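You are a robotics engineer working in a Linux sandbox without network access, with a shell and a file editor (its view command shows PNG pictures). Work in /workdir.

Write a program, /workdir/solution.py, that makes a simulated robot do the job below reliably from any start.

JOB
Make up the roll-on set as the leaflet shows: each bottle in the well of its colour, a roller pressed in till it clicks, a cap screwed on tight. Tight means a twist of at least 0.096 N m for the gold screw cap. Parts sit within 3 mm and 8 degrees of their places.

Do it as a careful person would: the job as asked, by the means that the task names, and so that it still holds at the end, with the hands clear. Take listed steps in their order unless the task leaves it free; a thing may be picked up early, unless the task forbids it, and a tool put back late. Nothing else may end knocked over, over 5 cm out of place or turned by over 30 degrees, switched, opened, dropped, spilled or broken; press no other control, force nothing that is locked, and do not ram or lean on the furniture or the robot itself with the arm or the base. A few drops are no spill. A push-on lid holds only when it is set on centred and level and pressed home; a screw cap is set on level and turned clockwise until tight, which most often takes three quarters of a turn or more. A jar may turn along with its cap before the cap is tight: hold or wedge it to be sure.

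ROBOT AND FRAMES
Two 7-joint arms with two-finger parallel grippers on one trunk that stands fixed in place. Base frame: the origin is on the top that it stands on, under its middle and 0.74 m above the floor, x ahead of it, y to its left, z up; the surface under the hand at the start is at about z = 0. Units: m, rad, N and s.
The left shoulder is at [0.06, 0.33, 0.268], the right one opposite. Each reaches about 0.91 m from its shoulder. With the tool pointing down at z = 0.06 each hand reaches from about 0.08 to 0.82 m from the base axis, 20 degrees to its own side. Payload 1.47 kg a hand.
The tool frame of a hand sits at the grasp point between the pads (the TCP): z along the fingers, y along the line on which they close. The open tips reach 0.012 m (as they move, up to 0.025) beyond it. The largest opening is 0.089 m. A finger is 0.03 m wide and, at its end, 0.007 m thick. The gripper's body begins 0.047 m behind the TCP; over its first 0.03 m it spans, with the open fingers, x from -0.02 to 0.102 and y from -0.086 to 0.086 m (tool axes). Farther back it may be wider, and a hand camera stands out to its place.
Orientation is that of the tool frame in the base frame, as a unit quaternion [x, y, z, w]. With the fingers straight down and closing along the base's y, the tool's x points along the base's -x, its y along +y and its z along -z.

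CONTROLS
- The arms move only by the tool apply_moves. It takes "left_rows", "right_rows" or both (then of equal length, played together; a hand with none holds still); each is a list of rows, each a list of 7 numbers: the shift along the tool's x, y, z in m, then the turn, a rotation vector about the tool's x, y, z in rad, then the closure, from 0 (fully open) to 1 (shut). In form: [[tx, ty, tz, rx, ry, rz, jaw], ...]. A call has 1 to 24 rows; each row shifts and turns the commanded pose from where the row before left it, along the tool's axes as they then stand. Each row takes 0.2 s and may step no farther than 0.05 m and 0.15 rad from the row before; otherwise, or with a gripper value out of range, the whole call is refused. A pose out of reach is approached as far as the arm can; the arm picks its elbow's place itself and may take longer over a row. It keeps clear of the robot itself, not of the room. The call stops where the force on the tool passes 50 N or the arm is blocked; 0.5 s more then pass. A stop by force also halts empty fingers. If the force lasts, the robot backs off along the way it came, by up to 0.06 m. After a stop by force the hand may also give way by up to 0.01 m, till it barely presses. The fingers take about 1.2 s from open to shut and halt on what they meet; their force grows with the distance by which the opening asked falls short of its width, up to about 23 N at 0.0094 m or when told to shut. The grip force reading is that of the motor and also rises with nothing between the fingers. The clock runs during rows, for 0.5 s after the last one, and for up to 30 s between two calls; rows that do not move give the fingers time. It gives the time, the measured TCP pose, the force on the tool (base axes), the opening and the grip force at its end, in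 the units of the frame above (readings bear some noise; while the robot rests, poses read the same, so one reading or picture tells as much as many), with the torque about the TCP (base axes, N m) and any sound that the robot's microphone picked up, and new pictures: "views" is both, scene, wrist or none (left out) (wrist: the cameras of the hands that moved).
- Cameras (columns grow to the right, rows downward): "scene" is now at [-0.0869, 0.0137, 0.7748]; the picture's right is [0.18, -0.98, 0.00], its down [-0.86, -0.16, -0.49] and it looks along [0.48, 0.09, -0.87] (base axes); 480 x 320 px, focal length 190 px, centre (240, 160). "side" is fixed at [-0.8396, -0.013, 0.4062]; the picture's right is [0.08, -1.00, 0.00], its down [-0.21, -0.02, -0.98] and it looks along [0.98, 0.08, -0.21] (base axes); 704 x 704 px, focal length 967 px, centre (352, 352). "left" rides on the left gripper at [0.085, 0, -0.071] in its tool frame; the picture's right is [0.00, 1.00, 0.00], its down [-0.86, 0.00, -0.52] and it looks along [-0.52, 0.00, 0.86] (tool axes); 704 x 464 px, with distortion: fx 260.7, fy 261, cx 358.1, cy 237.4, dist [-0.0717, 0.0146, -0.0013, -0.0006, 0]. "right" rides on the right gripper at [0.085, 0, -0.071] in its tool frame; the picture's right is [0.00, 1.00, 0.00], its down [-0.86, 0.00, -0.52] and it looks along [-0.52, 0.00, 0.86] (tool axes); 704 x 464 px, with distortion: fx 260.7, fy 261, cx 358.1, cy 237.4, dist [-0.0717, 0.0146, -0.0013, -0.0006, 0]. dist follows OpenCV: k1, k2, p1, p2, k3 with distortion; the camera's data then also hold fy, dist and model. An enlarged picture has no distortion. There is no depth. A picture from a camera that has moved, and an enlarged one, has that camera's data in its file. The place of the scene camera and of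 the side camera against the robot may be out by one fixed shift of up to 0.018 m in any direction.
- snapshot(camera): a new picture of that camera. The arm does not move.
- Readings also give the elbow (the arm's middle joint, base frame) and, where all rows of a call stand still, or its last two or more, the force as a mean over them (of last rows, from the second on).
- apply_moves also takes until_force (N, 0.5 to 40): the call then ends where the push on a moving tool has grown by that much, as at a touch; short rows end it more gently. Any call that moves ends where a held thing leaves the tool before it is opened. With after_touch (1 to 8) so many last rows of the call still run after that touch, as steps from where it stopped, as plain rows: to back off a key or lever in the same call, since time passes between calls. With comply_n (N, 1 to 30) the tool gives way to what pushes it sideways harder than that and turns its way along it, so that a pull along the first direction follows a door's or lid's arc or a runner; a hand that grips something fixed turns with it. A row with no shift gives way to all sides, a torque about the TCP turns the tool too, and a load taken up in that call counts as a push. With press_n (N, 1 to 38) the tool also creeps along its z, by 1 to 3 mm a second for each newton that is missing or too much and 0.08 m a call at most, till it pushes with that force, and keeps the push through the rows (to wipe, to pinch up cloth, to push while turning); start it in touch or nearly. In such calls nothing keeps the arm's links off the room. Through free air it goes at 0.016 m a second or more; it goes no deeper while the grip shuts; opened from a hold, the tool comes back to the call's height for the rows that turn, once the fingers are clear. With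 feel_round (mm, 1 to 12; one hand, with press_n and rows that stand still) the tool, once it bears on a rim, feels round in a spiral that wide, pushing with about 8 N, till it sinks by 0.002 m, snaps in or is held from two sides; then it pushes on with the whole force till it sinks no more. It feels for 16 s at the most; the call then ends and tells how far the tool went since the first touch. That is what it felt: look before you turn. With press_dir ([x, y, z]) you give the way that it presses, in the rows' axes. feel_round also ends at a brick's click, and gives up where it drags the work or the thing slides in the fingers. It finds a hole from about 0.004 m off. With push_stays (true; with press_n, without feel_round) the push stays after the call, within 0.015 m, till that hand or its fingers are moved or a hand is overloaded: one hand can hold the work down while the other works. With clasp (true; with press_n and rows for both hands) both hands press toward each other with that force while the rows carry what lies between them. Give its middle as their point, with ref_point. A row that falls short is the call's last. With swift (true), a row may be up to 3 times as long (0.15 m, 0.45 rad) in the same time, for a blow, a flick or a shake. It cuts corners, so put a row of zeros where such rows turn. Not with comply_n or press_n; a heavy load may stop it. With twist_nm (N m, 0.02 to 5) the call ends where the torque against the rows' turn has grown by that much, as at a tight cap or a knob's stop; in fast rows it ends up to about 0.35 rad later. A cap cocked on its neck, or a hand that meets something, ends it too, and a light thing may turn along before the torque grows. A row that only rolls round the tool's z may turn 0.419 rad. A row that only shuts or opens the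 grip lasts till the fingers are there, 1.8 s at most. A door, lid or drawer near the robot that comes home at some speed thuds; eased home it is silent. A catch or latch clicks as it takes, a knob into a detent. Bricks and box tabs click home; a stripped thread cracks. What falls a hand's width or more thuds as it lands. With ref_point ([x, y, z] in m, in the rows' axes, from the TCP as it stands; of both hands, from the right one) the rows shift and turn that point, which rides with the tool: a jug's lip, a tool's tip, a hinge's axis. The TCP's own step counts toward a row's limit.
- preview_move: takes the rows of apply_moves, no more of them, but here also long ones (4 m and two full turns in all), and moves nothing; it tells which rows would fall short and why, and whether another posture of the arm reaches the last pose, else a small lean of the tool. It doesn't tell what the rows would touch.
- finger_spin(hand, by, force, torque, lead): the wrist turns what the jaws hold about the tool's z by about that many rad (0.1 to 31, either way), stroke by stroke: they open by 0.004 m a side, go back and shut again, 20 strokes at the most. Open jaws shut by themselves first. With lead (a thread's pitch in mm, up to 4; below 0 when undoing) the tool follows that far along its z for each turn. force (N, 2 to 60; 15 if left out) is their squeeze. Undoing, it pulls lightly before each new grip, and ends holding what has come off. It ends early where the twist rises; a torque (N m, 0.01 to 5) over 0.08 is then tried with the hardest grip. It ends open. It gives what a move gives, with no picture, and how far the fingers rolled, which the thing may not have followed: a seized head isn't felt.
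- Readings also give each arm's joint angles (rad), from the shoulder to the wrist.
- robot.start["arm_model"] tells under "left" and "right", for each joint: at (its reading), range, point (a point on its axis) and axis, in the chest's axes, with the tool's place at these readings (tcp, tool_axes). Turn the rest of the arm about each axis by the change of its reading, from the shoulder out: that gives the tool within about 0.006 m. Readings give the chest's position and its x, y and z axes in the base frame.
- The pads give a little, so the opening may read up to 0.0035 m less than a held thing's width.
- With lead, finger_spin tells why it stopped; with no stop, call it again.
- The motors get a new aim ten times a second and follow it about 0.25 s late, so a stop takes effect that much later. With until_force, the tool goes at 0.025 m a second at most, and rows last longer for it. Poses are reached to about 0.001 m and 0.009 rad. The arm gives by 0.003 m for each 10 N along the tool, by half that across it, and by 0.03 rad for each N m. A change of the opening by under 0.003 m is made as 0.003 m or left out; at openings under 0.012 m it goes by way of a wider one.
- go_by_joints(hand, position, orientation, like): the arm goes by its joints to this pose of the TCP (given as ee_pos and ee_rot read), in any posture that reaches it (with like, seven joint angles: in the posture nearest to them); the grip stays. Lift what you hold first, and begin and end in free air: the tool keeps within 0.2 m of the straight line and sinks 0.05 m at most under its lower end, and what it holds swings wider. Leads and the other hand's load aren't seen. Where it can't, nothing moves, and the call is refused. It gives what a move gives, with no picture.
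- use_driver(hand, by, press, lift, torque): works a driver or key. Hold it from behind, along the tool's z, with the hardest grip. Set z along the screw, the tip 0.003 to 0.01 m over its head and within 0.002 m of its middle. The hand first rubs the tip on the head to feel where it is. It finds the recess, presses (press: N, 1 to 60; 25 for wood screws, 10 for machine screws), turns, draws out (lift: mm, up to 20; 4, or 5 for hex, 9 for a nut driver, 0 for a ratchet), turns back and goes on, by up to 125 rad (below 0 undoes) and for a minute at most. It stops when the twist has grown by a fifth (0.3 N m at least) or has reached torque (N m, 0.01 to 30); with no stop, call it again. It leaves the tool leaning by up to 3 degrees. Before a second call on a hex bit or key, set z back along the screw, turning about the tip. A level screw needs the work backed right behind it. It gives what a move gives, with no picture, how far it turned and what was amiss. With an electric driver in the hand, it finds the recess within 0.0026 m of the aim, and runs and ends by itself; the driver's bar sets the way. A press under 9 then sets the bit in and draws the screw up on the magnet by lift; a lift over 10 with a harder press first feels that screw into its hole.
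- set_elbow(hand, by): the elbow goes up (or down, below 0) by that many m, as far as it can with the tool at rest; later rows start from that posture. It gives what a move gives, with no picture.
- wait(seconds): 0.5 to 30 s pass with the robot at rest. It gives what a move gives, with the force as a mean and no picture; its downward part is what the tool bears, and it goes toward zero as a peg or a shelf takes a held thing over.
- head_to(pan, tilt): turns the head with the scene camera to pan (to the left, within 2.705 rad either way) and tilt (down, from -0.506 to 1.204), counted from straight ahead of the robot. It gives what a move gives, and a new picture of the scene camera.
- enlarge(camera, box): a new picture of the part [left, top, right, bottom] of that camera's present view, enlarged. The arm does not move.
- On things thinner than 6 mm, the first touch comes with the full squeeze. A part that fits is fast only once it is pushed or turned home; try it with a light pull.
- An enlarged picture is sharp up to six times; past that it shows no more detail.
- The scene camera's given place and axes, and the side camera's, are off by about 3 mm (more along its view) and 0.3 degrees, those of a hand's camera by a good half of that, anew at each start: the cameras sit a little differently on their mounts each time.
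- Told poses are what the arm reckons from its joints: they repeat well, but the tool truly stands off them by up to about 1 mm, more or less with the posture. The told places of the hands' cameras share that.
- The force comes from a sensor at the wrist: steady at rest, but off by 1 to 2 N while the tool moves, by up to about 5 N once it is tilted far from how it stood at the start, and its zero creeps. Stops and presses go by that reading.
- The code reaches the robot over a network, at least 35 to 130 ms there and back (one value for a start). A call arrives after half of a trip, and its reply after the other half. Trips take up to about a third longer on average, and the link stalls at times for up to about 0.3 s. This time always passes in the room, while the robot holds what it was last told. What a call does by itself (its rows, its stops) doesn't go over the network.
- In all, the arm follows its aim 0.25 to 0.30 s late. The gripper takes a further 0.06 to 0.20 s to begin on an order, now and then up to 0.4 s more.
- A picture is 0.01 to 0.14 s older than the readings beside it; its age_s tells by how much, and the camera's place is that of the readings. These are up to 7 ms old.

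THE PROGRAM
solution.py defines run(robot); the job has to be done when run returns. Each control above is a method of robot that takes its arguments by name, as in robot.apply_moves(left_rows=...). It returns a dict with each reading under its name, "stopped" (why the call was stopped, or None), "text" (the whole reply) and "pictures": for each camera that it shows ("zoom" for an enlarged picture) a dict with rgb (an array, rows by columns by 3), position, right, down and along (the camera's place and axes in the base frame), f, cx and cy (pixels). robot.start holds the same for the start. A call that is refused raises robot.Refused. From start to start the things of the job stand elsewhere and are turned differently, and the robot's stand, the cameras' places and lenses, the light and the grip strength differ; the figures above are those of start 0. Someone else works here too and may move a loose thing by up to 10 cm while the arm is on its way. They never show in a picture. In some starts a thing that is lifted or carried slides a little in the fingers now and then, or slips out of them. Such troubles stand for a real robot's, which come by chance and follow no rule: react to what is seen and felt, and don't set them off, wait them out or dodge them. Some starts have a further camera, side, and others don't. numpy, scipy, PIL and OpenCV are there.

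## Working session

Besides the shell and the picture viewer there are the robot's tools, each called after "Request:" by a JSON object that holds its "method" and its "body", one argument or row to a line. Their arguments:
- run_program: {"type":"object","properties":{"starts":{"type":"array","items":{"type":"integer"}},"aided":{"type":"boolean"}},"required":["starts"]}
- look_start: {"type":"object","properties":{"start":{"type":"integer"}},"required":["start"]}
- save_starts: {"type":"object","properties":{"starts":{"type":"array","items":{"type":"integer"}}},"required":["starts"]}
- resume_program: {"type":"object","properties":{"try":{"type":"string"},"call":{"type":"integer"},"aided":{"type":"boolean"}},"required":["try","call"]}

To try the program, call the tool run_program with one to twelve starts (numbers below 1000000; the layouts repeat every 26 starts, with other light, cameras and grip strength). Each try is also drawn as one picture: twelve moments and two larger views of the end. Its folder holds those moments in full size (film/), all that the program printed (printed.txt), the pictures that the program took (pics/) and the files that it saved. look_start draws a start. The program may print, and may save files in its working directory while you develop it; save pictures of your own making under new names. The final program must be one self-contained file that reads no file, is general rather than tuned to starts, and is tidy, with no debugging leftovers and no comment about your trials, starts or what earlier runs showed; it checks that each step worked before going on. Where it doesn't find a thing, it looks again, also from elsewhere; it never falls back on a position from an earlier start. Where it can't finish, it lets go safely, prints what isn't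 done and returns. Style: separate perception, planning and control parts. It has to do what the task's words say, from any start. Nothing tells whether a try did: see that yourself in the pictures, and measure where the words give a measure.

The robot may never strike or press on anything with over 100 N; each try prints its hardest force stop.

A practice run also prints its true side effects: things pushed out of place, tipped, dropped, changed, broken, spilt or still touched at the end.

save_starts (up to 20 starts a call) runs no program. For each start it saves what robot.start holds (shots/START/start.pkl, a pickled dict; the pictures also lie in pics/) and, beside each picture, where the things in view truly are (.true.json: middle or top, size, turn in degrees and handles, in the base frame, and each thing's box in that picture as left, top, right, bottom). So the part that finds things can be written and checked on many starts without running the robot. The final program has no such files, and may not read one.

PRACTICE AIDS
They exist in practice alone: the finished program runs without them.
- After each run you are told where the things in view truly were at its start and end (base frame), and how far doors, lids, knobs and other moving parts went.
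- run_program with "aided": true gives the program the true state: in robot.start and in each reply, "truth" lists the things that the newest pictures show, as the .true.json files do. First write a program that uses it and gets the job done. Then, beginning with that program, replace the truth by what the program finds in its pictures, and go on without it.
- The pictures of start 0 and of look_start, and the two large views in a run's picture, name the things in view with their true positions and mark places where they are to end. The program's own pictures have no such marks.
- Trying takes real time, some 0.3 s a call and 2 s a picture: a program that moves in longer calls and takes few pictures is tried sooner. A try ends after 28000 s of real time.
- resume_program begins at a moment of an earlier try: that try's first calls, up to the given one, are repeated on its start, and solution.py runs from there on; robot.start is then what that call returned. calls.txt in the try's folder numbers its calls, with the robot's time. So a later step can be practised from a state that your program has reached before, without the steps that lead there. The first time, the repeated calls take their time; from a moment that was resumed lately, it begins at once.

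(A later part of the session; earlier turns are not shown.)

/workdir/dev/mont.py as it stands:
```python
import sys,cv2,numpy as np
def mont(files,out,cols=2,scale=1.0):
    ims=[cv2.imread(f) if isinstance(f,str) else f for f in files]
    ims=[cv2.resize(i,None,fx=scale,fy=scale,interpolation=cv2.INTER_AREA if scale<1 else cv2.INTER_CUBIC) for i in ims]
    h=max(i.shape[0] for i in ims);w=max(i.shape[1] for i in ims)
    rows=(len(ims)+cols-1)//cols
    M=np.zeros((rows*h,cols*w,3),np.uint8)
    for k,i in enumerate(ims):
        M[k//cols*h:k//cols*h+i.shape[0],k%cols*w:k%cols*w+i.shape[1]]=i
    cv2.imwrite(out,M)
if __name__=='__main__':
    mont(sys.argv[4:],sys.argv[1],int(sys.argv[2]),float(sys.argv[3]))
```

View /workdir/dev/m1.png

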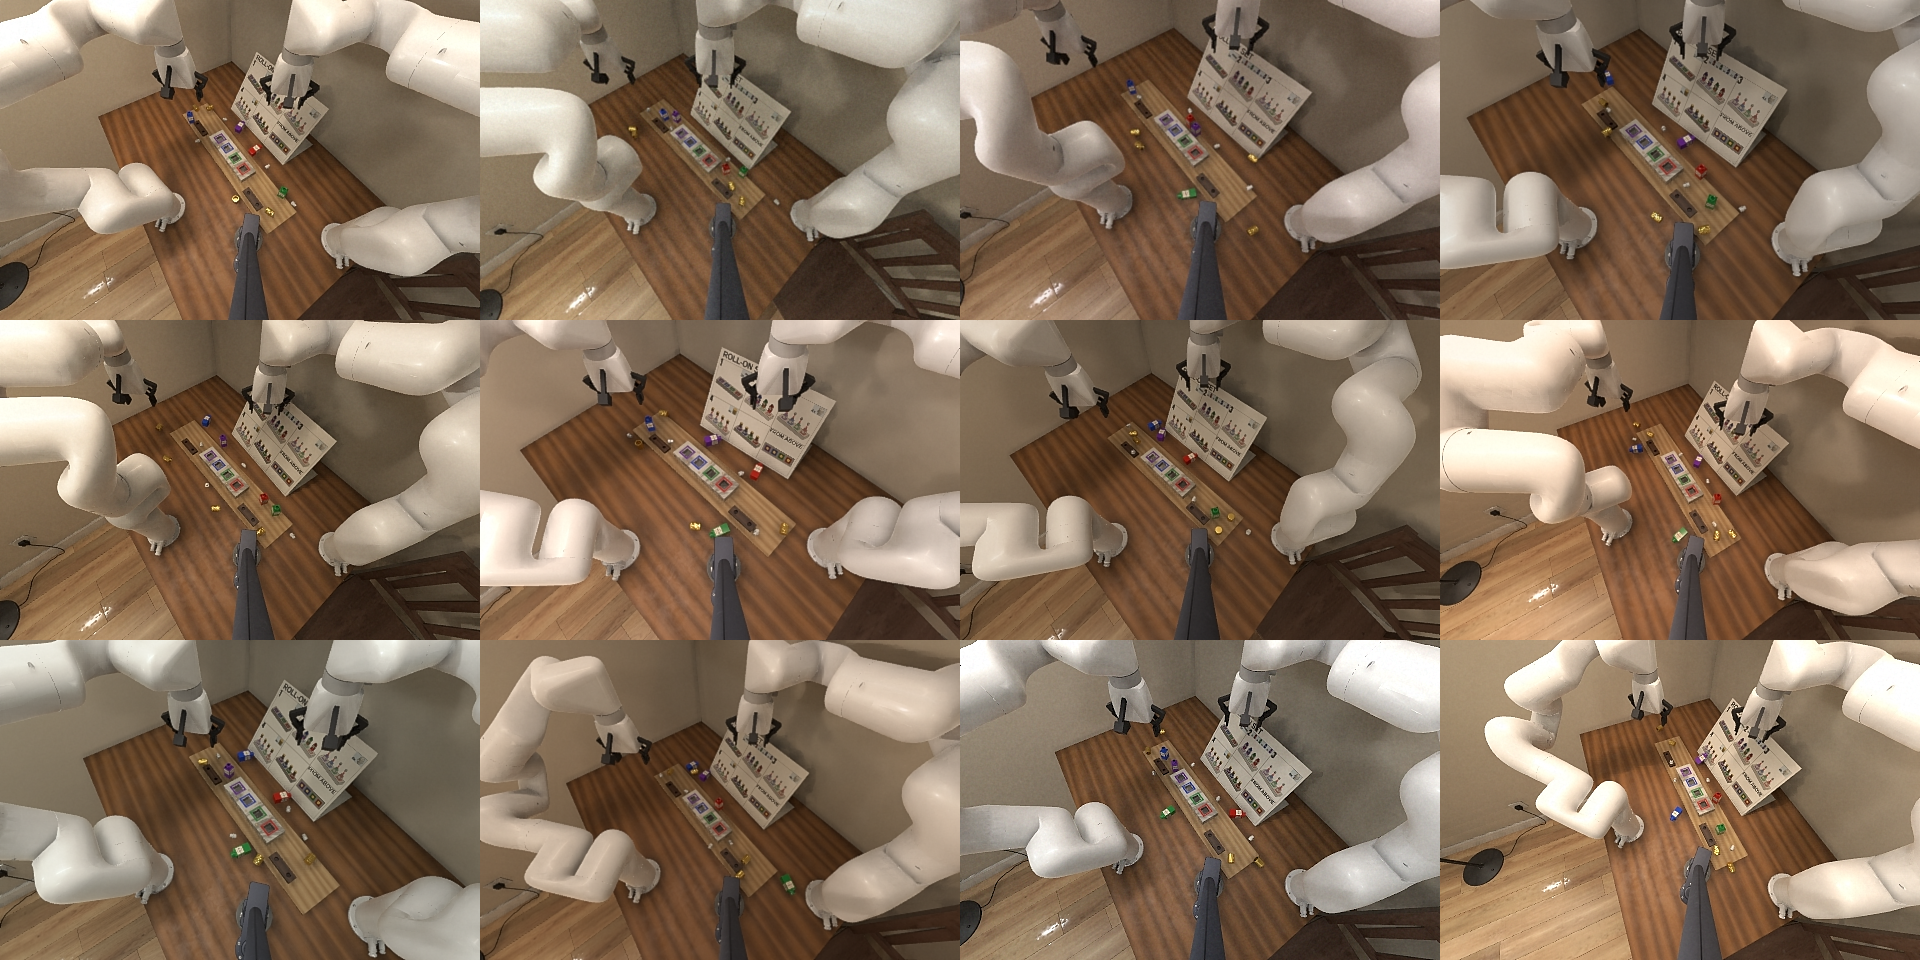

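```bash
cd /workdir; python3 -c "
import json,glob
for s in range(9,26):
    seen={}
    for f in glob.glob(f'shots/{s}/pics/*.true.json'):
        for t in json.load(open(f))['things']:
            seen[(t['name'],tuple(t['centre']))]=t
    print('== start',s, 'side' if glob.glob(f'shots/{s}/pics/*side.png') else '')
    o=''
    for k,t in sorted(seen.items()):
        n=t['name'].split(); n=n[0] if 'bottle' in t['name'] else {'gold':'cap','roller':'rol','marble':'stand'}.get(n[0],n[-1])
        o+=' %s(%d,%d,%d y%d t%d)'%(n,*[round(c*1000) for c in t['centre']],t['yaw'],t['tilt'])
    print(o)
"
```

```text
== start 9 side
 blue(633,255,14 y-133 t90) cap(100,-29,22 y-44 t90) cap(163,-50,22 y139 t90) cap(570,360,22 y-14 t90) cap(592,238,13 y26 t90) green(90,-207,14 y116 t90) stand(339,134,24 y-135 t0) purple(575,176,14 y59 t90) red(392,83,42 y-39 t0) board(339,134,11 y-135 t0) leaflet(525,-48,133 y-137 t0) rol(201,94,18 y-77 t101) rol(225,16,17 y-14 t100) rol(459,250,17 y-64 t100) rol(542,400,18 y-136 t101)
== start 10 side
 blue(529,317,42 y165 t0) cap(104,-65,22 y8 t90) cap(115,-168,18 y174 t111) cap(542,408,22 y-156 t90) cap(692,386,13 y-164 t90) green(236,220,14 y32 t90) stand(339,134,24 y-135 t0) purple(465,247,42 y112 t0) red(294,-68,14 y8 t90) board(339,134,11 y-135 t0) leaflet(475,-68,133 y-136 t0) rol(202,-133,9 y-122 t101) rol(351,23,8 y-107 t100) rol(425,343,8 y81 t100) rol(512,176,8 y103 t100)
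== start 11 side
 blue(190,166,14 y76 t90) cap(66,-118,18 y-135 t67) cap(105,-48,22 y-157 t90) cap(570,344,22 y82 t90) cap(657,462,13 y64 t90) green(190,-35,42 y128 t0) stand(339,134,24 y-135 t0) purple(523,161,33 y72 t60) red(325,21,42 y-19 t0) board(339,134,11 y-135 t0) leaflet(510,-18,133 y-132 t0) rol(139,-104,17 y120 t100) rol(354,238,17 y63 t100) rol(420,90,8 y166 t100) rol(445,297,24 y-135 t0)
== start 12 side
 blue(575,144,14 y-172 t90) cap(134,-20,18 y-178 t114) cap(159,-246,13 y-35 t90) cap(529,285,22 y19 t90) cap(646,302,16 y59 t180) green(172,70,14 y-146 t90) stand(339,64,24 y-135 t0) purple(503,53,14 y-88 t90) red(205,-112,42 y162 t0) board(339,64,11 y-135 t0) leaflet(544,-82,133 y-134 t0) rol(217,-34,18 y64 t101) rol(272,124,8 y170 t100) rol(481,206,18 y25 t101) rol(502,327,17 y-43 t100)
== start 13 side
 blue(639,250,14 y-97 t90) cap(99,-181,13 y-121 t90) cap(200,-89,22 y-151 t90) cap(425,341,18 y160 t115) cap(541,364,22 y-91 t90) green(166,-33,42 y151 t0) stand(339,134,24 y-135 t0) purple(472,259,42 y150 t0) red(280,-89,28 y29 t61) board(339,134,11 y-135 t0) leaflet(511,-36,133 y-139 t0) rol(197,10,17 y37 t100) rol(202,156,9 y-64 t101) rol(505,301,17 y32 t100) rol(546,203,8 y70 t100)
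== start 14 side
 blue(544,261,42 y-148 t0) cap(101,133,13 y159 t90) cap(159,-245,13 y-95 t90) cap(535,320,22 y73 t90) cap(632,343,22 y152 t90) green(198,-69,42 y-94 t0) stand(339,134,24 y-135 t0) purple(496,160,33 y-130 t0) red(391,19,24 y49 t69) board(339,134,11 y-135 t0) leaflet(471,-68,133 y-130 t0) rol(109,-86,17 y-77 t100) rol(259,-81,9 y-160 t101) rol(377,262,17 y-44 t100) rol(480,262,17 y1 t100)
== start 15 side
 blue(393,308,14 y-36 t90) cap(55,-201,16 y-134 t180) cap(129,-143,22 y-19 t90) cap(540,387,13 y148 t90) cap(570,198,22 y-135 t90) green(131,11,14 y-4 t90) stand(339,64,24 y-135 t0) purple(414,-20,30 y-55 t55) red(292,-137,33 y45 t44) board(339,64,11 y-135 t0) leaflet(518,-71,133 y-138 t0) rol(196,44,8 y63 t100) rol(341,-64,8 y-44 t100) rol(523,169,18 y101 t101) rol(612,240,18 y106 t101)
== start 16 side
 blue(330,292,14 y-127 t90) cap(57,18,13 y12 t90) cap(151,76,17 y-154 t73) cap(591,313,22 y-163 t90) cap(680,430,13 y-147 t90) green(148,-65,42 y175 t0) stand(339,134,24 y-135 t0) purple(432,62,14 y5 t90) red(344,-24,14 y-163 t90) board(339,134,11 y-135 t0) leaflet(470,-78,133 y-133 t0) rol(205,-74,17 y-72 t100) rol(235,-47,17 y-26 t100) rol(268,191,8 y172 t100) rol(510,166,8 y-72 t100)
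== start 17 side
 blue(671,389,14 y-27 t90) cap(92,-105,22 y-45 t90) cap(92,-47,22 y-118 t90) cap(279,202,17 y-174 t108) cap(319,247,13 y132 t90) green(108,-197,14 y58 t90) stand(339,134,24 y-135 t0) purple(497,278,42 y133 t0) red(233,-28,42 y-143 t0) board(339,134,11 y-135 t0) leaflet(550,-12,133 y-141 t0) rol(127,64,9 y61 t101) rol(317,-24,8 y-47 t100) rol(457,239,17 y-104 t100) rol(519,402,18 y169 t101)
== start 18 side
 blue(632,331,42 y124 t0) cap(113,53,16 y136 t180) cap(148,-44,22 y-140 t90) cap(401,322,17 y135 t70) cap(517,397,22 y138 t90) green(184,-200,14 y153 t90) stand(339,134,24 y-135 t0) purple(549,149,14 y-118 t90) red(416,36,14 y-115 t90) board(339,134,11 y-135 t0) leaflet(523,-42,133 y-140 t0) rol(202,89,18 y-12 t101) rol(220,-33,18 y-130 t101) rol(425,130,18 y44 t101) rol(520,321,18 y-41 t101)
== start 19 side
 blue(439,334,14 y17 t90) cap(149,81,13 y-55 t90) cap(228,-150,22 y-110 t90) cap(575,217,22 y111 t90) cap(653,275,22 y-32 t90) green(189,-91,42 y-14 t0) stand(375,99,24 y-135 t0) purple(479,32,14 y-161 t90) red(392,-26,33 y149 t0) board(375,99,11 y-135 t0) leaflet(589,-62,133 y-134 t0) rol(135,-63,18 y-169 t101) rol(216,-51,18 y140 t101) rol(366,183,18 y-54 t101) rol(547,171,18 y41 t101)
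== start 20 side
 blue(482,262,42 y-133 t0) cap(61,-196,22 y8 t90) cap(107,-253,22 y134 t90) cap(251,267,13 y-37 t90) cap(522,391,13 y-117 t90) green(122,-187,42 y34 t0) stand(304,28,24 y-135 t0) purple(293,-117,33 y43 t0) red(294,-167,14 y55 t90) board(304,28,11 y-135 t0) leaflet(541,-86,133 y-141 t0) rol(76,-27,9 y-23 t101) rol(141,-78,24 y-135 t0) rol(285,152,9 y22 t101) rol(452,29,8 y-9 t100)
== start 21 side
 blue(552,290,42 y-155 t0) cap(85,-71,25 y-135 t0) cap(106,-106,22 y-47 t90) cap(400,431,13 y140 t90) cap(645,362,13 y46 t90) green(98,76,14 y-130 t90) stand(339,134,24 y-135 t0) purple(530,168,14 y-107 t90) red(254,-26,42 y-134 t0) board(339,134,11 y-135 t0) leaflet(472,-67,133 y-135 t0) rol(164,-135,17 y147 t100) rol(318,-13,9 y-104 t101) rol(400,9,9 y152 t71) rol(472,401,9 y179 t101)
== start 22 side
 blue(286,256,14 y153 t90) cap(132,56,17 y115 t72) cap(151,-75,22 y149 t90) cap(540,419,22 y-49 t90) cap(693,300,13 y154 t90) green(189,162,14 y87 t90) stand(339,134,24 y-135 t0) purple(434,69,14 y-6 t90) red(281,-76,14 y90 t90) board(339,134,11 y-135 t0) leaflet(459,-81,133 y-138 t0) rol(248,181,8 y89 t100) rol(371,26,9 y45 t67) rol(470,131,8 y2 t100) rol(543,359,18 y126 t101)
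== start 23 side
 blue(322,314,14 y-148 t90) cap(103,-59,22 y-157 t90) cap(194,-84,22 y-56 t90) cap(575,365,22 y-23 t90) cap(649,252,13 y110 t90) green(198,-182,14 y20 t90) stand(339,134,24 y-135 t0) purple(496,211,42 y-62 t0) red(394,8,14 y144 t90) board(339,134,11 y-135 t0) leaflet(513,-69,133 y-130 t0) rol(198,-20,18 y90 t101) rol(351,-11,8 y1 t100) rol(563,465,9 y-148 t101)
== start 24 side
 blue(425,420,14 y-116 t90) cap(84,-104,22 y-55 t90) cap(148,-64,22 y-86 t90) cap(572,285,22 y137 t90) cap(624,388,13 y-148 t90) green(49,-222,14 y58 t90) stand(304,99,24 y-135 t0) purple(476,189,42 y154 t0) red(396,23,14 y-63 t90) board(304,99,11 y-135 t0) leaflet(477,-80,133 y-130 t0) rol(262,-77,8 y-110 t100) rol(400,101,18 y52 t101) rol(543,320,18 y-24 t101)
== start 25 side
 blue(536,462,33 y99 t0) cap(97,-125,22 y-33 t90) cap(148,-111,22 y-120 t90) cap(409,418,13 y-48 t90) cap(510,319,22 y47 t90) green(216,113,42 y-20 t0) stand(339,134,24 y-135 t0) purple(416,36,14 y19 t90) red(366,-10,14 y98 t90) board(339,134,11 y-135 t0) leaflet(516,-57,133 y-134 t0) rol(134,-161,18 y-105 t101) rol(210,-13,18 y-115 t101) rol(499,244,18 y-120 t101) rol(612,390,8 y98 t100)
```

```bash
cd /workdir; cat > solution.py <<'E'
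import numpy as np, json
def run(robot):
    print([a for a in dir(robot) if not a.startswith('_')])
    print(json.dumps(robot.start.get('truth'))[:6000])
    for cam,box in [('side',[290,225,590,470]),('right',[130,110,490,440]),('right',[380,0,620,240]),('side',[420,420,580,540]),('side',[140,360,290,460]),('side',[310,450,400,540]),('right',[330,70,440,180]),('right',[480,130,640,290]),('left',[330,150,450,300])]:
        r=robot.enlarge(camera=cam,box=box)
        p=r['pictures']['zoom']
        print(cam,box,{k:(v if k!='rgb' else v.shape) for k,v in p.items()}, r['time'] if 'time' in r else None)
    print(r['text'])
    print(r.keys())
E
```

```text
(no output)
```

Request:
{"method": "run_program", "body": {
  "starts": [0],
  "aided": true
}}

```text
start 0: the program ran to its end; ended at 1 s after 9 calls; force stops 0; side effects: none; picture: runs/004_start0/film.png
truly, at the start (base frame, m): purple roll-on bottle middle [0.515, 0.125, 0.014], turned -111.0 degrees; blue roll-on bottle middle [0.506, 0.377, 0.042], turned -155.0 degrees; green roll-on bottle middle [0.197, -0.107, 0.042], turned 68.0 degrees; red roll-on bottle middle [0.392, 0.03, 0.014], turned 139.0 degrees; roller ball insert middle [0.55, 0.215, 0.008], turned 30.0 degrees; roller ball insert middle [0.393, 0.312, 0.009], turned -177.0 degrees; roller ball insert middle [0.317, -0.034, 0.009], turned -140.0 degrees; roller ball insert middle [0.168, -0.159, 0.008], turned -6.0 degrees; gold screw cap middle [0.587, 0.378, 0.022], turned 45.0 degrees; gold screw cap middle [0.603, 0.307, 0.022], turned -43.0 degrees; gold screw cap middle [0.139, 0.074, 0.016], turned 107.0 degrees; gold screw cap middle [0.114, -0.066, 0.022], turned -118.0 degrees; roll-on set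 leaflet middle [0.556, -0.018, 0.133], turned -134.0 degrees; marble oil stand middle [0.339, 0.134, 0.024], turned -135.0 degrees; roll-on board middle [0.339, 0.134, 0.011], turned -135.0 degrees
truly, at the end (base frame, m): purple roll-on bottle middle [0.515, 0.125, 0.014], turned -111.0 degrees; blue roll-on bottle middle [0.506, 0.377, 0.042], turned -155.0 degrees; green roll-on bottle middle [0.197, -0.107, 0.042], turned 68.0 degrees; red roll-on bottle middle [0.392, 0.03, 0.014], turned 139.0 degrees; roller ball insert middle [0.55, 0.215, 0.008], turned 30.0 degrees; roller ball insert middle [0.393, 0.312, 0.009], turned -177.0 degrees; roller ball insert middle [0.317, -0.034, 0.009], turned -140.0 degrees; roller ball insert middle [0.168, -0.159, 0.008], turned -6.0 degrees; gold screw cap middle [0.587, 0.378, 0.022], turned 45.0 degrees; gold screw cap middle [0.603, 0.307, 0.022], turned -43.0 degrees; gold screw cap middle [0.139, 0.074, 0.016], turned 107.0 degrees; gold screw cap middle [0.114, -0.066, 0.022], turned -118.0 degrees; roll-on set leaflet middle [0.556, -0.018, 0.133], turned -134.0 degrees; marble oil stand middle [0.339, 0.134, 0.024], turned -135.0 degrees; roll-on board middle [0.339, 0.134, 0.011], turned -135.0 degrees
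4, 3)} None
right [130, 110, 490, 440] {'position': array([ 0.3045, -0.0401,  0.3973]), 'right': array([4.0e-04, 1.0e+00, 1.7e-03]), 'down': array([ 0.8557, -0.0012,  0.5176]), 'along': array([ 0.5176,  0.0012, -0.8557]), 'f': 338.2, 'cx': 421.3, 'cy': 175.0, 'age_s': 0.037, 'rgb': (461, 704, 3)} None
right [380, 0, 620, 240] {'position': array([ 0.3045, -0.0401,  0.3973]), 'right': array([5.0e-04, 1.0e+00, 1.6e-03]), 'down': array([ 0.8557, -0.0013,  0.5176]), 'along': array([ 0.5176,  0.0012, -0.8557]), 'f': 459.0, 'cx': 80.0, 'cy': 455.1, 'age_s': 0.05, 'rgb': (461, 704, 3)} None
side [420, 420, 580, 540] {'position': array([-0.8396, -0.013 ,  0.4062]), 'right': array([ 0.0774, -0.997 ,  0.    ]), 'down': array([-0.2061, -0.016 , -0.9784]), 'along': array([ 0.9755,  0.0758, -0.2068]), 'f': 4255.3, 'cx': -299.2, 'cy': -211.2, 'age_s': 0.095, 'rgb': (704, 704, 3)} None
side [140, 360, 290, 460] {'position': array([-0.8396, -0.013 ,  0.4062]), 'right': array([ 0.0774, -0.997 ,  0.    ]), 'down': array([-0.2061, -0.016 , -0.9784]), 'along': array([ 0.9755,  0.0758, -0.2068]), 'f': 4539.0, 'cx': 995.0, 'cy': 79.8, 'age_s': 0.108, 'rgb': (704, 704, 3)} None
side [310, 450, 400, 540] {'position': array([-0.8396, -0.013 ,  0.4062]), 'right': array([ 0.0774, -0.997 ,  0.    ]), 'down': array([-0.2061, -0.016 , -0.9784]), 'along': array([ 0.9755,  0.0758, -0.2068]), 'f': 7565.0, 'cx': 328.5, 'cy': -766.6, 'age_s': 0.055, 'rgb': (704, 704, 3)} None
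right [330, 70, 440, 180] {'position': array([ 0.3046, -0.0401,  0.3973]), 'right': array([8.0e-04, 1.0e+00, 1.6e-03]), 'down': array([ 0.8556, -0.0015,  0.5177]), 'along': array([ 0.5177,  0.001 , -0.8556]), 'f': 1041.8, 'cx': 240.1, 'cy': 690.5, 'age_s': 0.047, 'rgb': (461, 704, 3)} None
right [480, 130, 640, 290] {'position': array([ 0.3046, -0.0401,  0.3973]), 'right': array([9.0e-04, 1.0e+00, 1.6e-03]), 'down': array([ 0.8556, -0.0016,  0.5177]), 'along': array([ 0.5177,  0.0009, -0.8556]), 'f': 694.7, 'cx': -220.6, 'cy': 308.1, 'age_s': 0.027, 'rgb': (461, 704, 3)} None
left [330, 150, 450, 300] {'position': array([0.2814, 0.2823, 0.3944]), 'right': array([-2.e-04,  1.e+00,  2.e-04]), 'down': array([ 8.544e-01, -1.000e-04,  5.196e-01]), 'along': array([ 5.196e-01,  3.000e-04, -8.544e-01]), 'f': 789.5, 'cx': 253.2, 'cy': 268.5, 'age_s': 0.044, 'rgb': (461, 704, 3)} None
3.03 times; it has an f, cx and cy of its own
dict_keys(['stopped', 'text', '3.03 times; it has an f, cx and cy of its own', 'truth', 'pictures'])
```

```bash
cd /workdir; ls -R runs/004_start0; head -c 2500 runs/004_start0/printed.txt; cat runs/004_start0/calls.txt; cd runs/004_start0/pics; python3 /workdir/dev/mont.py /workdir/dev/m1.png 2 1.0 001* 2>/dev/null; python3 /workdir/dev/mont.py /workdir/dev/m1.png 2 1.3 $(ls 001*png 002*png)
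```

```text
runs/004_start0:
calls.txt
film
film.png
pics
printed.txt
solution.py

runs/004_start0/film:
00_0s.png
01_0s.png
02_0s.png
03_0s.png
04_0s.png
05_0s.png
06_1s.png
07_1s.png
08_1s.png
09_1s.png
10_1s.png
11_1s.png

runs/004_start0/pics:
000_left.json
000_left.png
000_right.json
000_right.png
000_scene.json
000_scene.png
000_side.json
000_side.png
001_zoom.json
001_zoom.png
002_zoom.json
002_zoom.png
003_zoom.json
003_zoom.png
004_zoom.json
004_zoom.png
005_zoom.json
005_zoom.png
006_zoom.json
006_zoom.png
007_zoom.json
007_zoom.png
008_zoom.json
008_zoom.png
009_zoom.json
009_zoom.png
['Refused', 'start']
[{"name": "purple roll-on bottle", "centre": [0.515, 0.125, 0.014], "size": [0.028, 0.028, 0.066], "yaw": -111.0, "tilt": 90, "foot_top_z": [0.0, 0.028]}, {"name": "blue roll-on bottle", "centre": [0.506, 0.377, 0.042], "size": [0.028, 0.028, 0.066], "yaw": -155.0, "tilt": 0, "foot_top_z": [0.009, 0.075]}, {"name": "green roll-on bottle", "centre": [0.197, -0.107, 0.042], "size": [0.028, 0.028, 0.066], "yaw": 68.0, "tilt": 0, "foot_top_z": [0.009, 0.075]}, {"name": "red roll-on bottle", "centre": [0.392, 0.03, 0.014], "size": [0.028, 0.028, 0.066], "yaw": 139.0, "tilt": 90, "foot_top_z": [0.0, 0.028]}, {"name": "roller ball insert", "centre": [0.55, 0.215, 0.008], "size": [0.018, 0.018, 0.024], "yaw": 30.0, "tilt": 100, "foot_top_z": [-0.004, 0.021]}, {"name": "roller ball insert", "centre": [0.393, 0.312, 0.009], "size": [0.018, 0.018, 0.024], "yaw": -177.0, "tilt": 83, "foot_top_z": [-0.003, 0.021]}, {"name": "roller ball insert", "centre": [0.317, -0.034, 0.009], "size": [0.018, 0.018, 0.024], "yaw": -140.0, "tilt": 101, "foot_top_z": [-0.003, 0.02]}, {"name": "roller ball insert", "centre": [0.168, -0.159, 0.008], "size": [0.018, 0.018, 0.024], "yaw": -6.0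, "tilt": 100, "foot_top_z": [-0.004, 0.021]}, {"name": "gold screw cap", "centre": [0.587, 0.378, 0.022], "size": [0.026, 0.026, 0.032], "yaw": 45.0, "tilt": 90, "foot_top_z": [0.009, 0.035]}, {"name": "gold screw cap", "centre": [0.603, 0.307, 0.022], "size": [0.026, 0.026, 0.032], "yaw": -43.0, "tilt": 90, "foot_top_z": [0.009, 0.035]}, {"name": "gold screw cap", "centre": [0.139, 0.074, 0.016], "size": [0.026, 0.026, 0.032], "yaw": 107.0, "tilt": 180, "foot_top_z": [0.0, 0.032]}, {"name": "gold screw cap", "centre": [0.114, -0.066, 0.022], "size": [0.026, 0.026, 0.032], "yaw": -118.0, "tilt": 90, "foot_top_z": [0.009, 0.035]}, {"name": "roll-on set leaflet", "centre": [0.556, -0.018, 0.133], "size": [0.42, 0.193, 0.265], "yaw": -134.0, "tilt": 0, "foot_top_z": [0.0, 0.265]}, {"name": "marble oil stand", "centre": [0.339, 0.134, 0.024], "size": [0.27, 0.076, 0.03], "yaw": -135.0, "tilt": 0, "foot_top_z": [0.009, 0.039]}, {"name": "roll-on board", "centre": [0.339, 0.134, 0.011], "size": [0.72, 0.15, 0.021], "yaw": -135.0, "tilt": 0, "foot_top_z": [0.0, 0.021]}]
side [290, 225, 590, 470] {'position': array([-0.8396, -0.013 ,  0.4062]), 'right': array([ 0.0774, -0.997 ,  0.    ]), 'down': array([-0.2061, -0.016 , -0.9784]), 'along': array([ 0.9755,  0.0758, -0.2068]), 'f': 2269.51 0.1 s enlarge
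2 0.2 s enlarge
3 0.3 s enlarge
4 0.3 s enlarge
5 0.4 s enlarge
6 0.5 s enlarge
7 0.6 s enlarge
8 0.7 s enlarge
9 0.8 s enlarge
```

View /workdir/dev/m1.png

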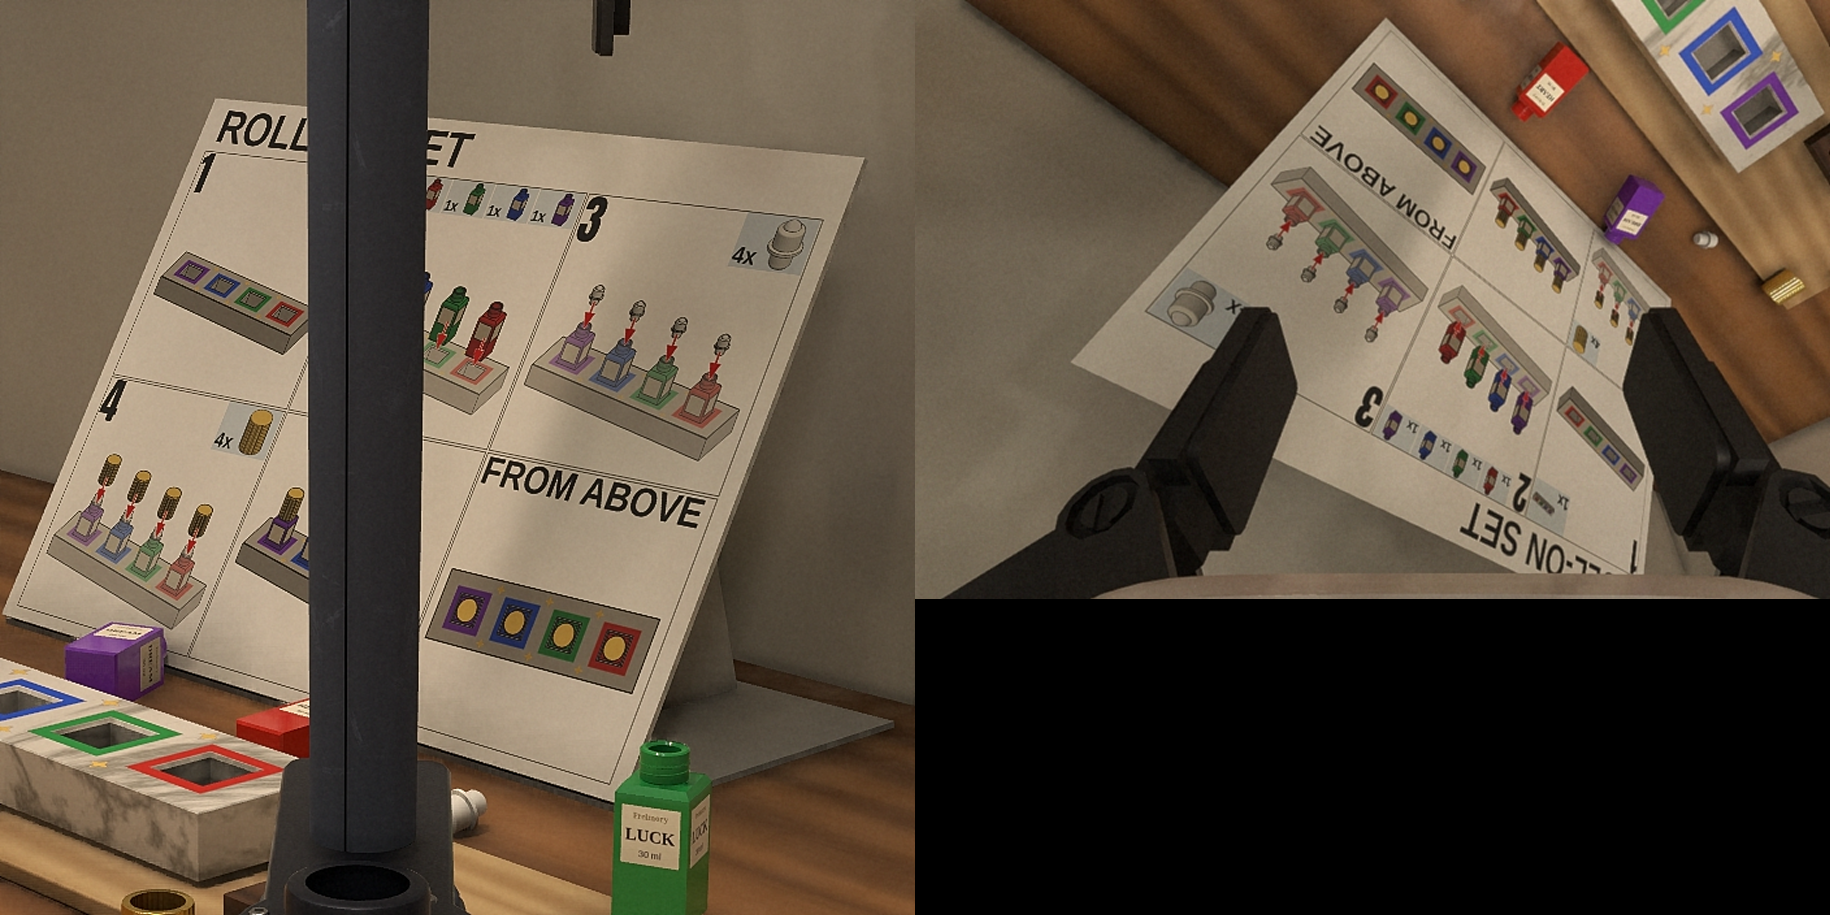

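```bash
cd /workdir/runs/004_start0/pics; python3 /workdir/dev/mont.py /workdir/dev/m1.png 3 0.95 004_zoom.png 005_zoom.png 006_zoom.png 003_zoom.png 008_zoom.png 009_zoom.png
```

```text
(no output)
```

View /workdir/dev/m1.png

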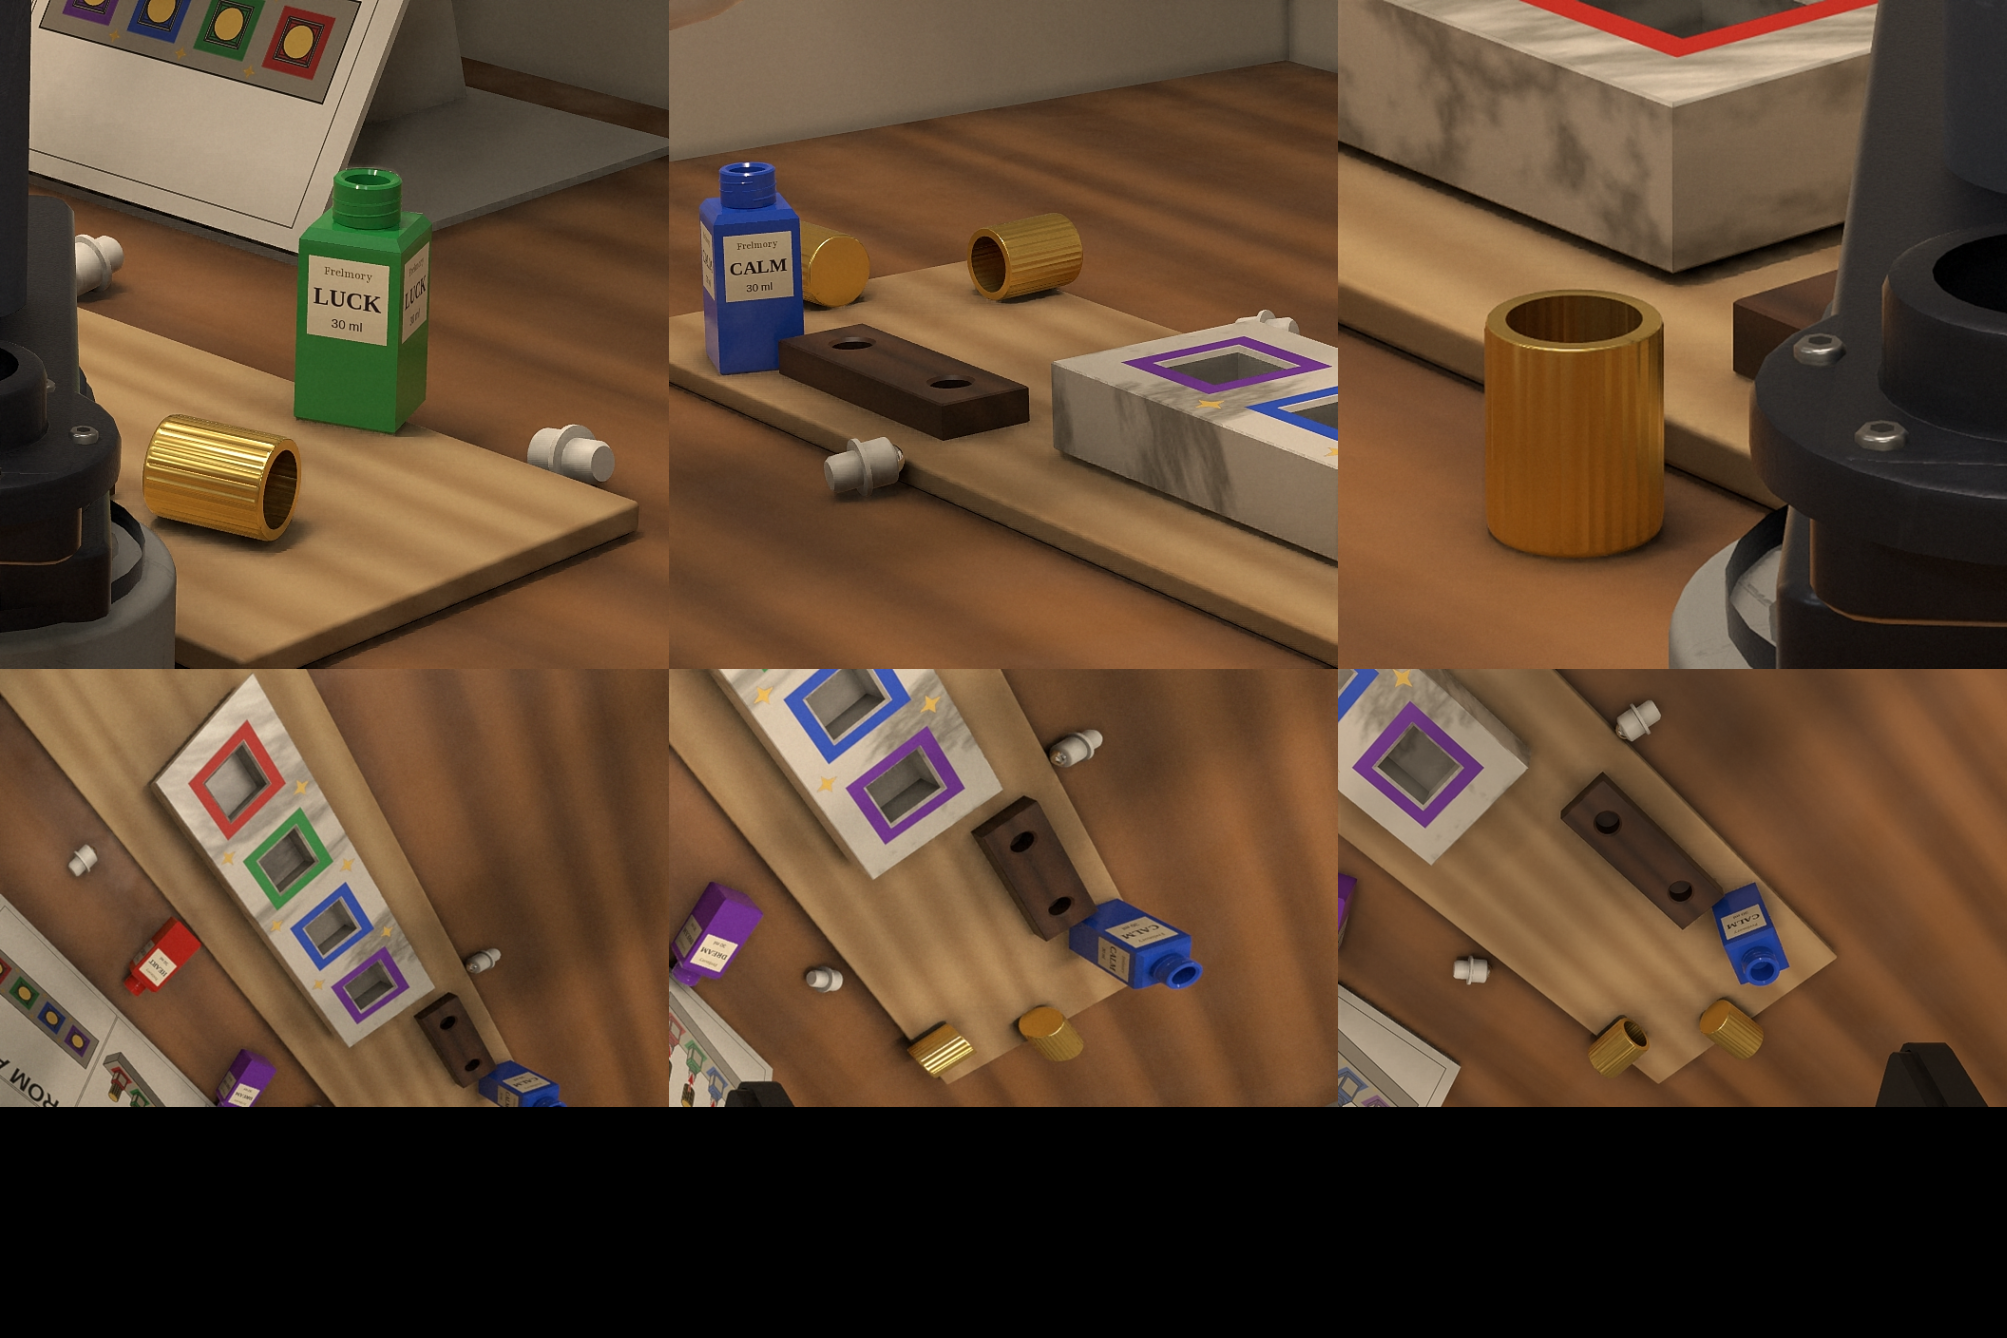

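```bash
cd /workdir; cat > dev/xlib.py <<'E'
import numpy as np, json, time, pickle
from scipy.spatial.transform import Rotation as Rot
np.set_printoptions(precision=4,suppress=True,linewidth=200)
def unit(v): v=np.asarray(v,float); return v/np.linalg.norm(v)
def frame(z,xhint):
    z=unit(z); x=np.asarray(xhint,float); x=unit(x-z*(x@z)); return np.column_stack([x,np.cross(z,x),z])
def down(deg): a=np.radians(deg); return frame([0,0,-1],[np.cos(a),np.sin(a),0])
CAM=np.array([0.085,0,-0.071]); CAMR=np.array([[0,1,0],[-0.8556,0,-0.5177],[-0.5177,0,0.8556]]).T
class X:
    def __init__(s,robot):
        s.r=robot; s.st=dict(robot.start); s.jaw={'left':0.,'right':0.}; s.log=[]
    def up(s,r):
        s.st.update(r); s.log.append({k:v for k,v in r.items() if k!='pictures'}); return r
    def pose(s,h): return np.array(s.st[h+'_ee_pos']),Rot.from_quat(s.st[h+'_ee_rot']).as_matrix()
    def rows(s,h,p,R,step=0.04,rs=0.13,jaw=None,frm=None):
        p0,R0=frm or s.pose(h); p=np.asarray(p,float)
        rv=Rot.from_matrix(R0.T@R).as_rotvec()
        n=max(1,int(np.ceil(max(np.linalg.norm(p-p0)/step,np.linalg.norm(rv)/rs))))
        out=[]
        for i in range(n):
            Ri=R0@Rot.from_rotvec(rv*i/n).as_matrix()
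            out.append([*map(float,Ri.T@(p-p0)/n),*map(float,rv/n),s.jaw[h] if jaw is None else jaw])
        return out
    def move(s,h,p,R=None,step=0.04,rs=0.13,jaw=None,quiet=False,**kw):
        if R is None: R=s.pose(h)[1]
        if jaw is not None: s.jaw[h]=jaw
        rows=s.rows(h,p,R,step,rs)
        for i in range(0,len(rows),24):
            r=s.up(s.r.apply_moves(**{h+'_rows':rows[i:i+24]},**kw))
            if r['stopped']: print('STOP',r['stopped']); break
        q,Q=s.pose(h)
        if not quiet: print(h,'t',s.st['time'],'at',q,'err mm',(q-p)*1e3,'rot',Rot.from_matrix(R.T@Q).as_rotvec(),'J',s.st[h+'_joint angles'],'F',s.st[h+'_ft_force'])
        return r
    def grip(s,h,jaw):
        s.jaw[h]=jaw
        r=s.up(s.r.apply_moves(**{h+'_rows':[[0,0,0,0,0,0,jaw]]}))
        print('grip',jaw,'t',r['time'],r[h+'_opening'],r[h+'_grasp_force'],r[h+'_ft_force']); return r
    def joints(s,h,p,R,like=None):
        kw={} if like is None else {'like':[float(a) for a in like]}
        r=s.up(s.r.go_by_joints(hand=h,position=[float(a) for a in p],orientation=[float(a) for a in Rot.from_matrix(R).as_quat()],**kw))
        print('joints',h,r['time'],r[h+'_ee_pos'],r[h+'_joint angles'],r['stopped']); return r
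    def zoom(s,h,pt,half):
        p,R=s.pose(h); c=p+R@CAM; C=R@CAMR
        v=C.T@(np.asarray(pt)-c); x,y=v[:2]/v[2]; r2=x*x+y*y; k=1-0.0717*r2+0.0146*r2*r2
        u,w=358+260.7*x*k,237+261*y*k; hh=max(half/v[2]*260.7,39)
        box=[int(max(0,u-hh*1.5)),int(max(0,w-hh)),int(min(704,u+hh*1.5)),int(min(464,w+hh))]
        return s.r.enlarge(camera=h,box=box)
E
cat > dev/e1.py <<'E'
def run(robot):
    x=X(robot)
    t=time.time()
    r=x.move('left',[0.33,0.25,0.20],down(180)); print(r['text']); print(r.keys())
    x.move('left',[0.33,0.25,0.20],down(180))
    x.move('left',[0.33,0.25,0.20],down(180))
    print('real',time.time()-t); t=time.time()
    # gripper geometry from side camera
    x.move('left',[0.25,0.16,0.16],down(180))
    for j in (0,0.5,0.7,0.85,1.0):
        x.grip('left',j)
        if j in (0,0.7,1.0): robot.enlarge(camera='side',box=[180,130,430,380])
    robot.snapshot(camera='left')
    x.move('left',[0.25,0.16,0.16],down(90))
    robot.enlarge(camera='side',box=[150,100,430,380])
    robot.snapshot(camera='side')
    print('real',time.time()-t); t=time.time()
    x.grip('left',0)
    # close-ups
    x.move('left',[0.40,0.30,0.16],down(135))
    x.move('left',[0.40,0.30,0.075],down(135))
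    robot.snapshot(camera='left')
    x.zoom('left',[0.393,0.312,0.009],0.02)
    x.zoom('left',[0.425,0.277,0.021],0.04)
    x.zoom('left',[0.403,0.198,0.039],0.03)
    x.move('left',[0.50,0.37,0.13],down(135))
    x.zoom('left',[0.506,0.377,0.05],0.04)
    x.zoom('left',[0.603,0.307,0.022],0.02)
    x.zoom('left',[0.55,0.215,0.008],0.02)
    print('real',time.time()-t); t=time.time()
    print(robot.preview_move(left_rows=[[0,0,0,0,1.2,0,0],[0.5,0,0,0,0,0,0]]))
E
cat dev/xlib.py dev/e1.py > solution.py
```

```text
(no output)
```

Request:
{"method": "run_program", "body": {
  "starts": [0]
}}

```text
start 0: the program ran to its end; ended at 21 s after 28 calls; force stops 0; side effects: none; picture: runs/005_start0/film.png
truly, at the start (base frame, m): purple roll-on bottle middle [0.515, 0.125, 0.014], turned -111.0 degrees; blue roll-on bottle middle [0.506, 0.377, 0.042], turned -155.0 degrees; green roll-on bottle middle [0.197, -0.107, 0.042], turned 68.0 degrees; red roll-on bottle middle [0.392, 0.03, 0.014], turned 139.0 degrees; roller ball insert middle [0.55, 0.215, 0.008], turned 30.0 degrees; roller ball insert middle [0.393, 0.312, 0.009], turned -177.0 degrees; roller ball insert middle [0.317, -0.034, 0.009], turned -140.0 degrees; roller ball insert middle [0.168, -0.159, 0.008], turned -6.0 degrees; gold screw cap middle [0.587, 0.378, 0.022], turned 45.0 degrees; gold screw cap middle [0.603, 0.307, 0.022], turned -43.0 degrees; gold screw cap middle [0.139, 0.074, 0.016], turned 107.0 degrees; gold screw cap middle [0.114, -0.066, 0.022], turned -118.0 degrees; roll-on set leaflet middle [0.556, -0.018, 0.133], turned -134.0 degrees; marble oil stand middle [0.339, 0.134, 0.024], turned -135.0 degrees; roll-on board middle [0.339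, 0.134, 0.011], turned -135.0 degrees
truly, at the end (base frame, m): purple roll-on bottle middle [0.515, 0.125, 0.014], turned -111.0 degrees; blue roll-on bottle middle [0.506, 0.377, 0.042], turned -155.0 degrees; green roll-on bottle middle [0.197, -0.107, 0.042], turned 68.0 degrees; red roll-on bottle middle [0.392, 0.03, 0.014], turned 139.0 degrees; roller ball insert middle [0.55, 0.215, 0.008], turned 30.0 degrees; roller ball insert middle [0.393, 0.312, 0.009], turned -177.0 degrees; roller ball insert middle [0.317, -0.034, 0.009], turned -140.0 degrees; roller ball insert middle [0.168, -0.159, 0.008], turned -6.0 degrees; gold screw cap middle [0.587, 0.378, 0.022], turned 45.0 degrees; gold screw cap middle [0.603, 0.307, 0.022], turned -43.0 degrees; gold screw cap middle [0.139, 0.074, 0.016], turned 107.0 degrees; gold screw cap middle [0.114, -0.066, 0.022], turned -118.0 degrees; marble oil stand middle [0.339, 0.134, 0.024], turned -135.0 degrees; roll-on board middle [0.339, 0.134, 0.011], turned -135.0 degrees; roll-on set leaflet middle [0.556, -0.018, 0.133], turned -134.0 degrees

right_elbow: [0.0658, -0.3199, 0.5648]
left joints allow a turn about the tool's z of: [1.396, -6.283]
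chest position: [0.0001, 0.0001, 0.268]
chest axes: [[1.0, 0.0, 0.0], [0.0, 1.0, 0.0], [0.0, 0.0, 1.0]]
head pan, tilt: [0.187, 1.063]
dict_keys(['stopped', 'text', 'time', 'left_ee_pos', 'left_ee_rot', 'left_ft_force', 'left_moment', 'left_opening', 'left_grasp_force', 'left_joint angles', 'left_elbow', 'right_ee_pos', 'right_ee_rot', 'right_ft_force', 'right_moment', 'right_opening', 'right_grasp_force', 'right_joint angles', 'right_elbow', "left joints allow a turn about the tool's z of", 'chest position', 'chest axes', 'head pan, tilt', 'pictures'])
left t 2.2 at [0.3297 0.2505 0.1996] err mm [-0.3  0.5 -0.4] rot [ 0.002  0.006 -0.   ] J [0.604, -0.67, -0.29, 2.683, -0.194, 1.121, -2.681] F [0.0, 0.2, -0.1]
left t 3.0 at [0.3294 0.2503 0.2005] err mm [-0.6  0.3  0.5] rot [-0.    -0.002 -0.   ] J [0.602, -0.679, -0.284, 2.686, -0.199, 1.119, -2.676] F [0.0, 0.0, 0.2]
real 3.067580461502075
left t 4.5 at [0.25   0.1596 0.1599] err mm [ 0.  -0.4 -0.1] rot [-0.004 -0.004 -0.   ] J [0.777, -0.714, -0.042, 2.847, -0.038, 1.007, -2.375] F [0.1, 0.0, 0.2]
grip 0 t 5.2 0.0888 0.0 [0.2, 0.0, 0.2]
grip 0.5 t 6.7 0.0439 0.1 [0.0, 0.1, 0.2]
grip 0.7 t 7.9 0.0271 0.1 [0.1, 0.0, 0.1]
grip 0.85 t 9.2 0.0131 0.0 [0.2, -0.1, 0.1]
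grip 1.0 t 10.4 0.0 18.2 [0.1, 0.0, 0.1]
left t 13.8 at [0.2505 0.1597 0.1595] err mm [ 0.5 -0.3 -0.5] rot [ 0.0042 -0.0042 -0.0028] J [1.991, -1.473, -1.009, 2.738, -1.009, 1.686, -3.06] F [0.0, 0.2, 0.3]
real 20.820075035095215
grip 0 t 15.9 0.0888 0.1 [-0.1, 0.0, 0.3]
left t 17.9 at [0.4002 0.3002 0.1596] err mm [ 0.2  0.2 -0.4] rot [0.0045 0.0003 0.0005] J [1.648, -1.468, -1.155, 2.471, -1.173, 1.742, -2.894] F [0.4, -0.1, 0.1]
left t 19.1 at [0.3997 0.2996 0.0759] err mm [-0.3 -0.4  0.9] rot [-0.0026 -0.0011  0.0005] J [1.607, -1.527, -1.396, 2.567, -1.405, 1.63, -2.887] F [-0.1, 0.0, 0.2]
left t 21.0 at [0.484  0.3586 0.1211] err mm [-16.  -11.4  -8.9] rot [0.0008 0.0018 0.0005] J [1.834, -1.866, -1.159, 2.229, -1.562, 2.075, -3.063] F [0.0, 0.1, 0.2]
real 16.169203281402588
{'stopped': None, 'text': "left hand would fall short: row 2 (row 2: the arm would meet the robot's body; short by 0.396 m and 0.0 rad; another posture of the arm reaches the last pose)", 'left hand would fall short': "row 2 (row 2: the arm would meet the robot's body; short by 0.396 m and 0.0 rad; another posture of the arm reaches the last pose)", 'pictures': {}}
```

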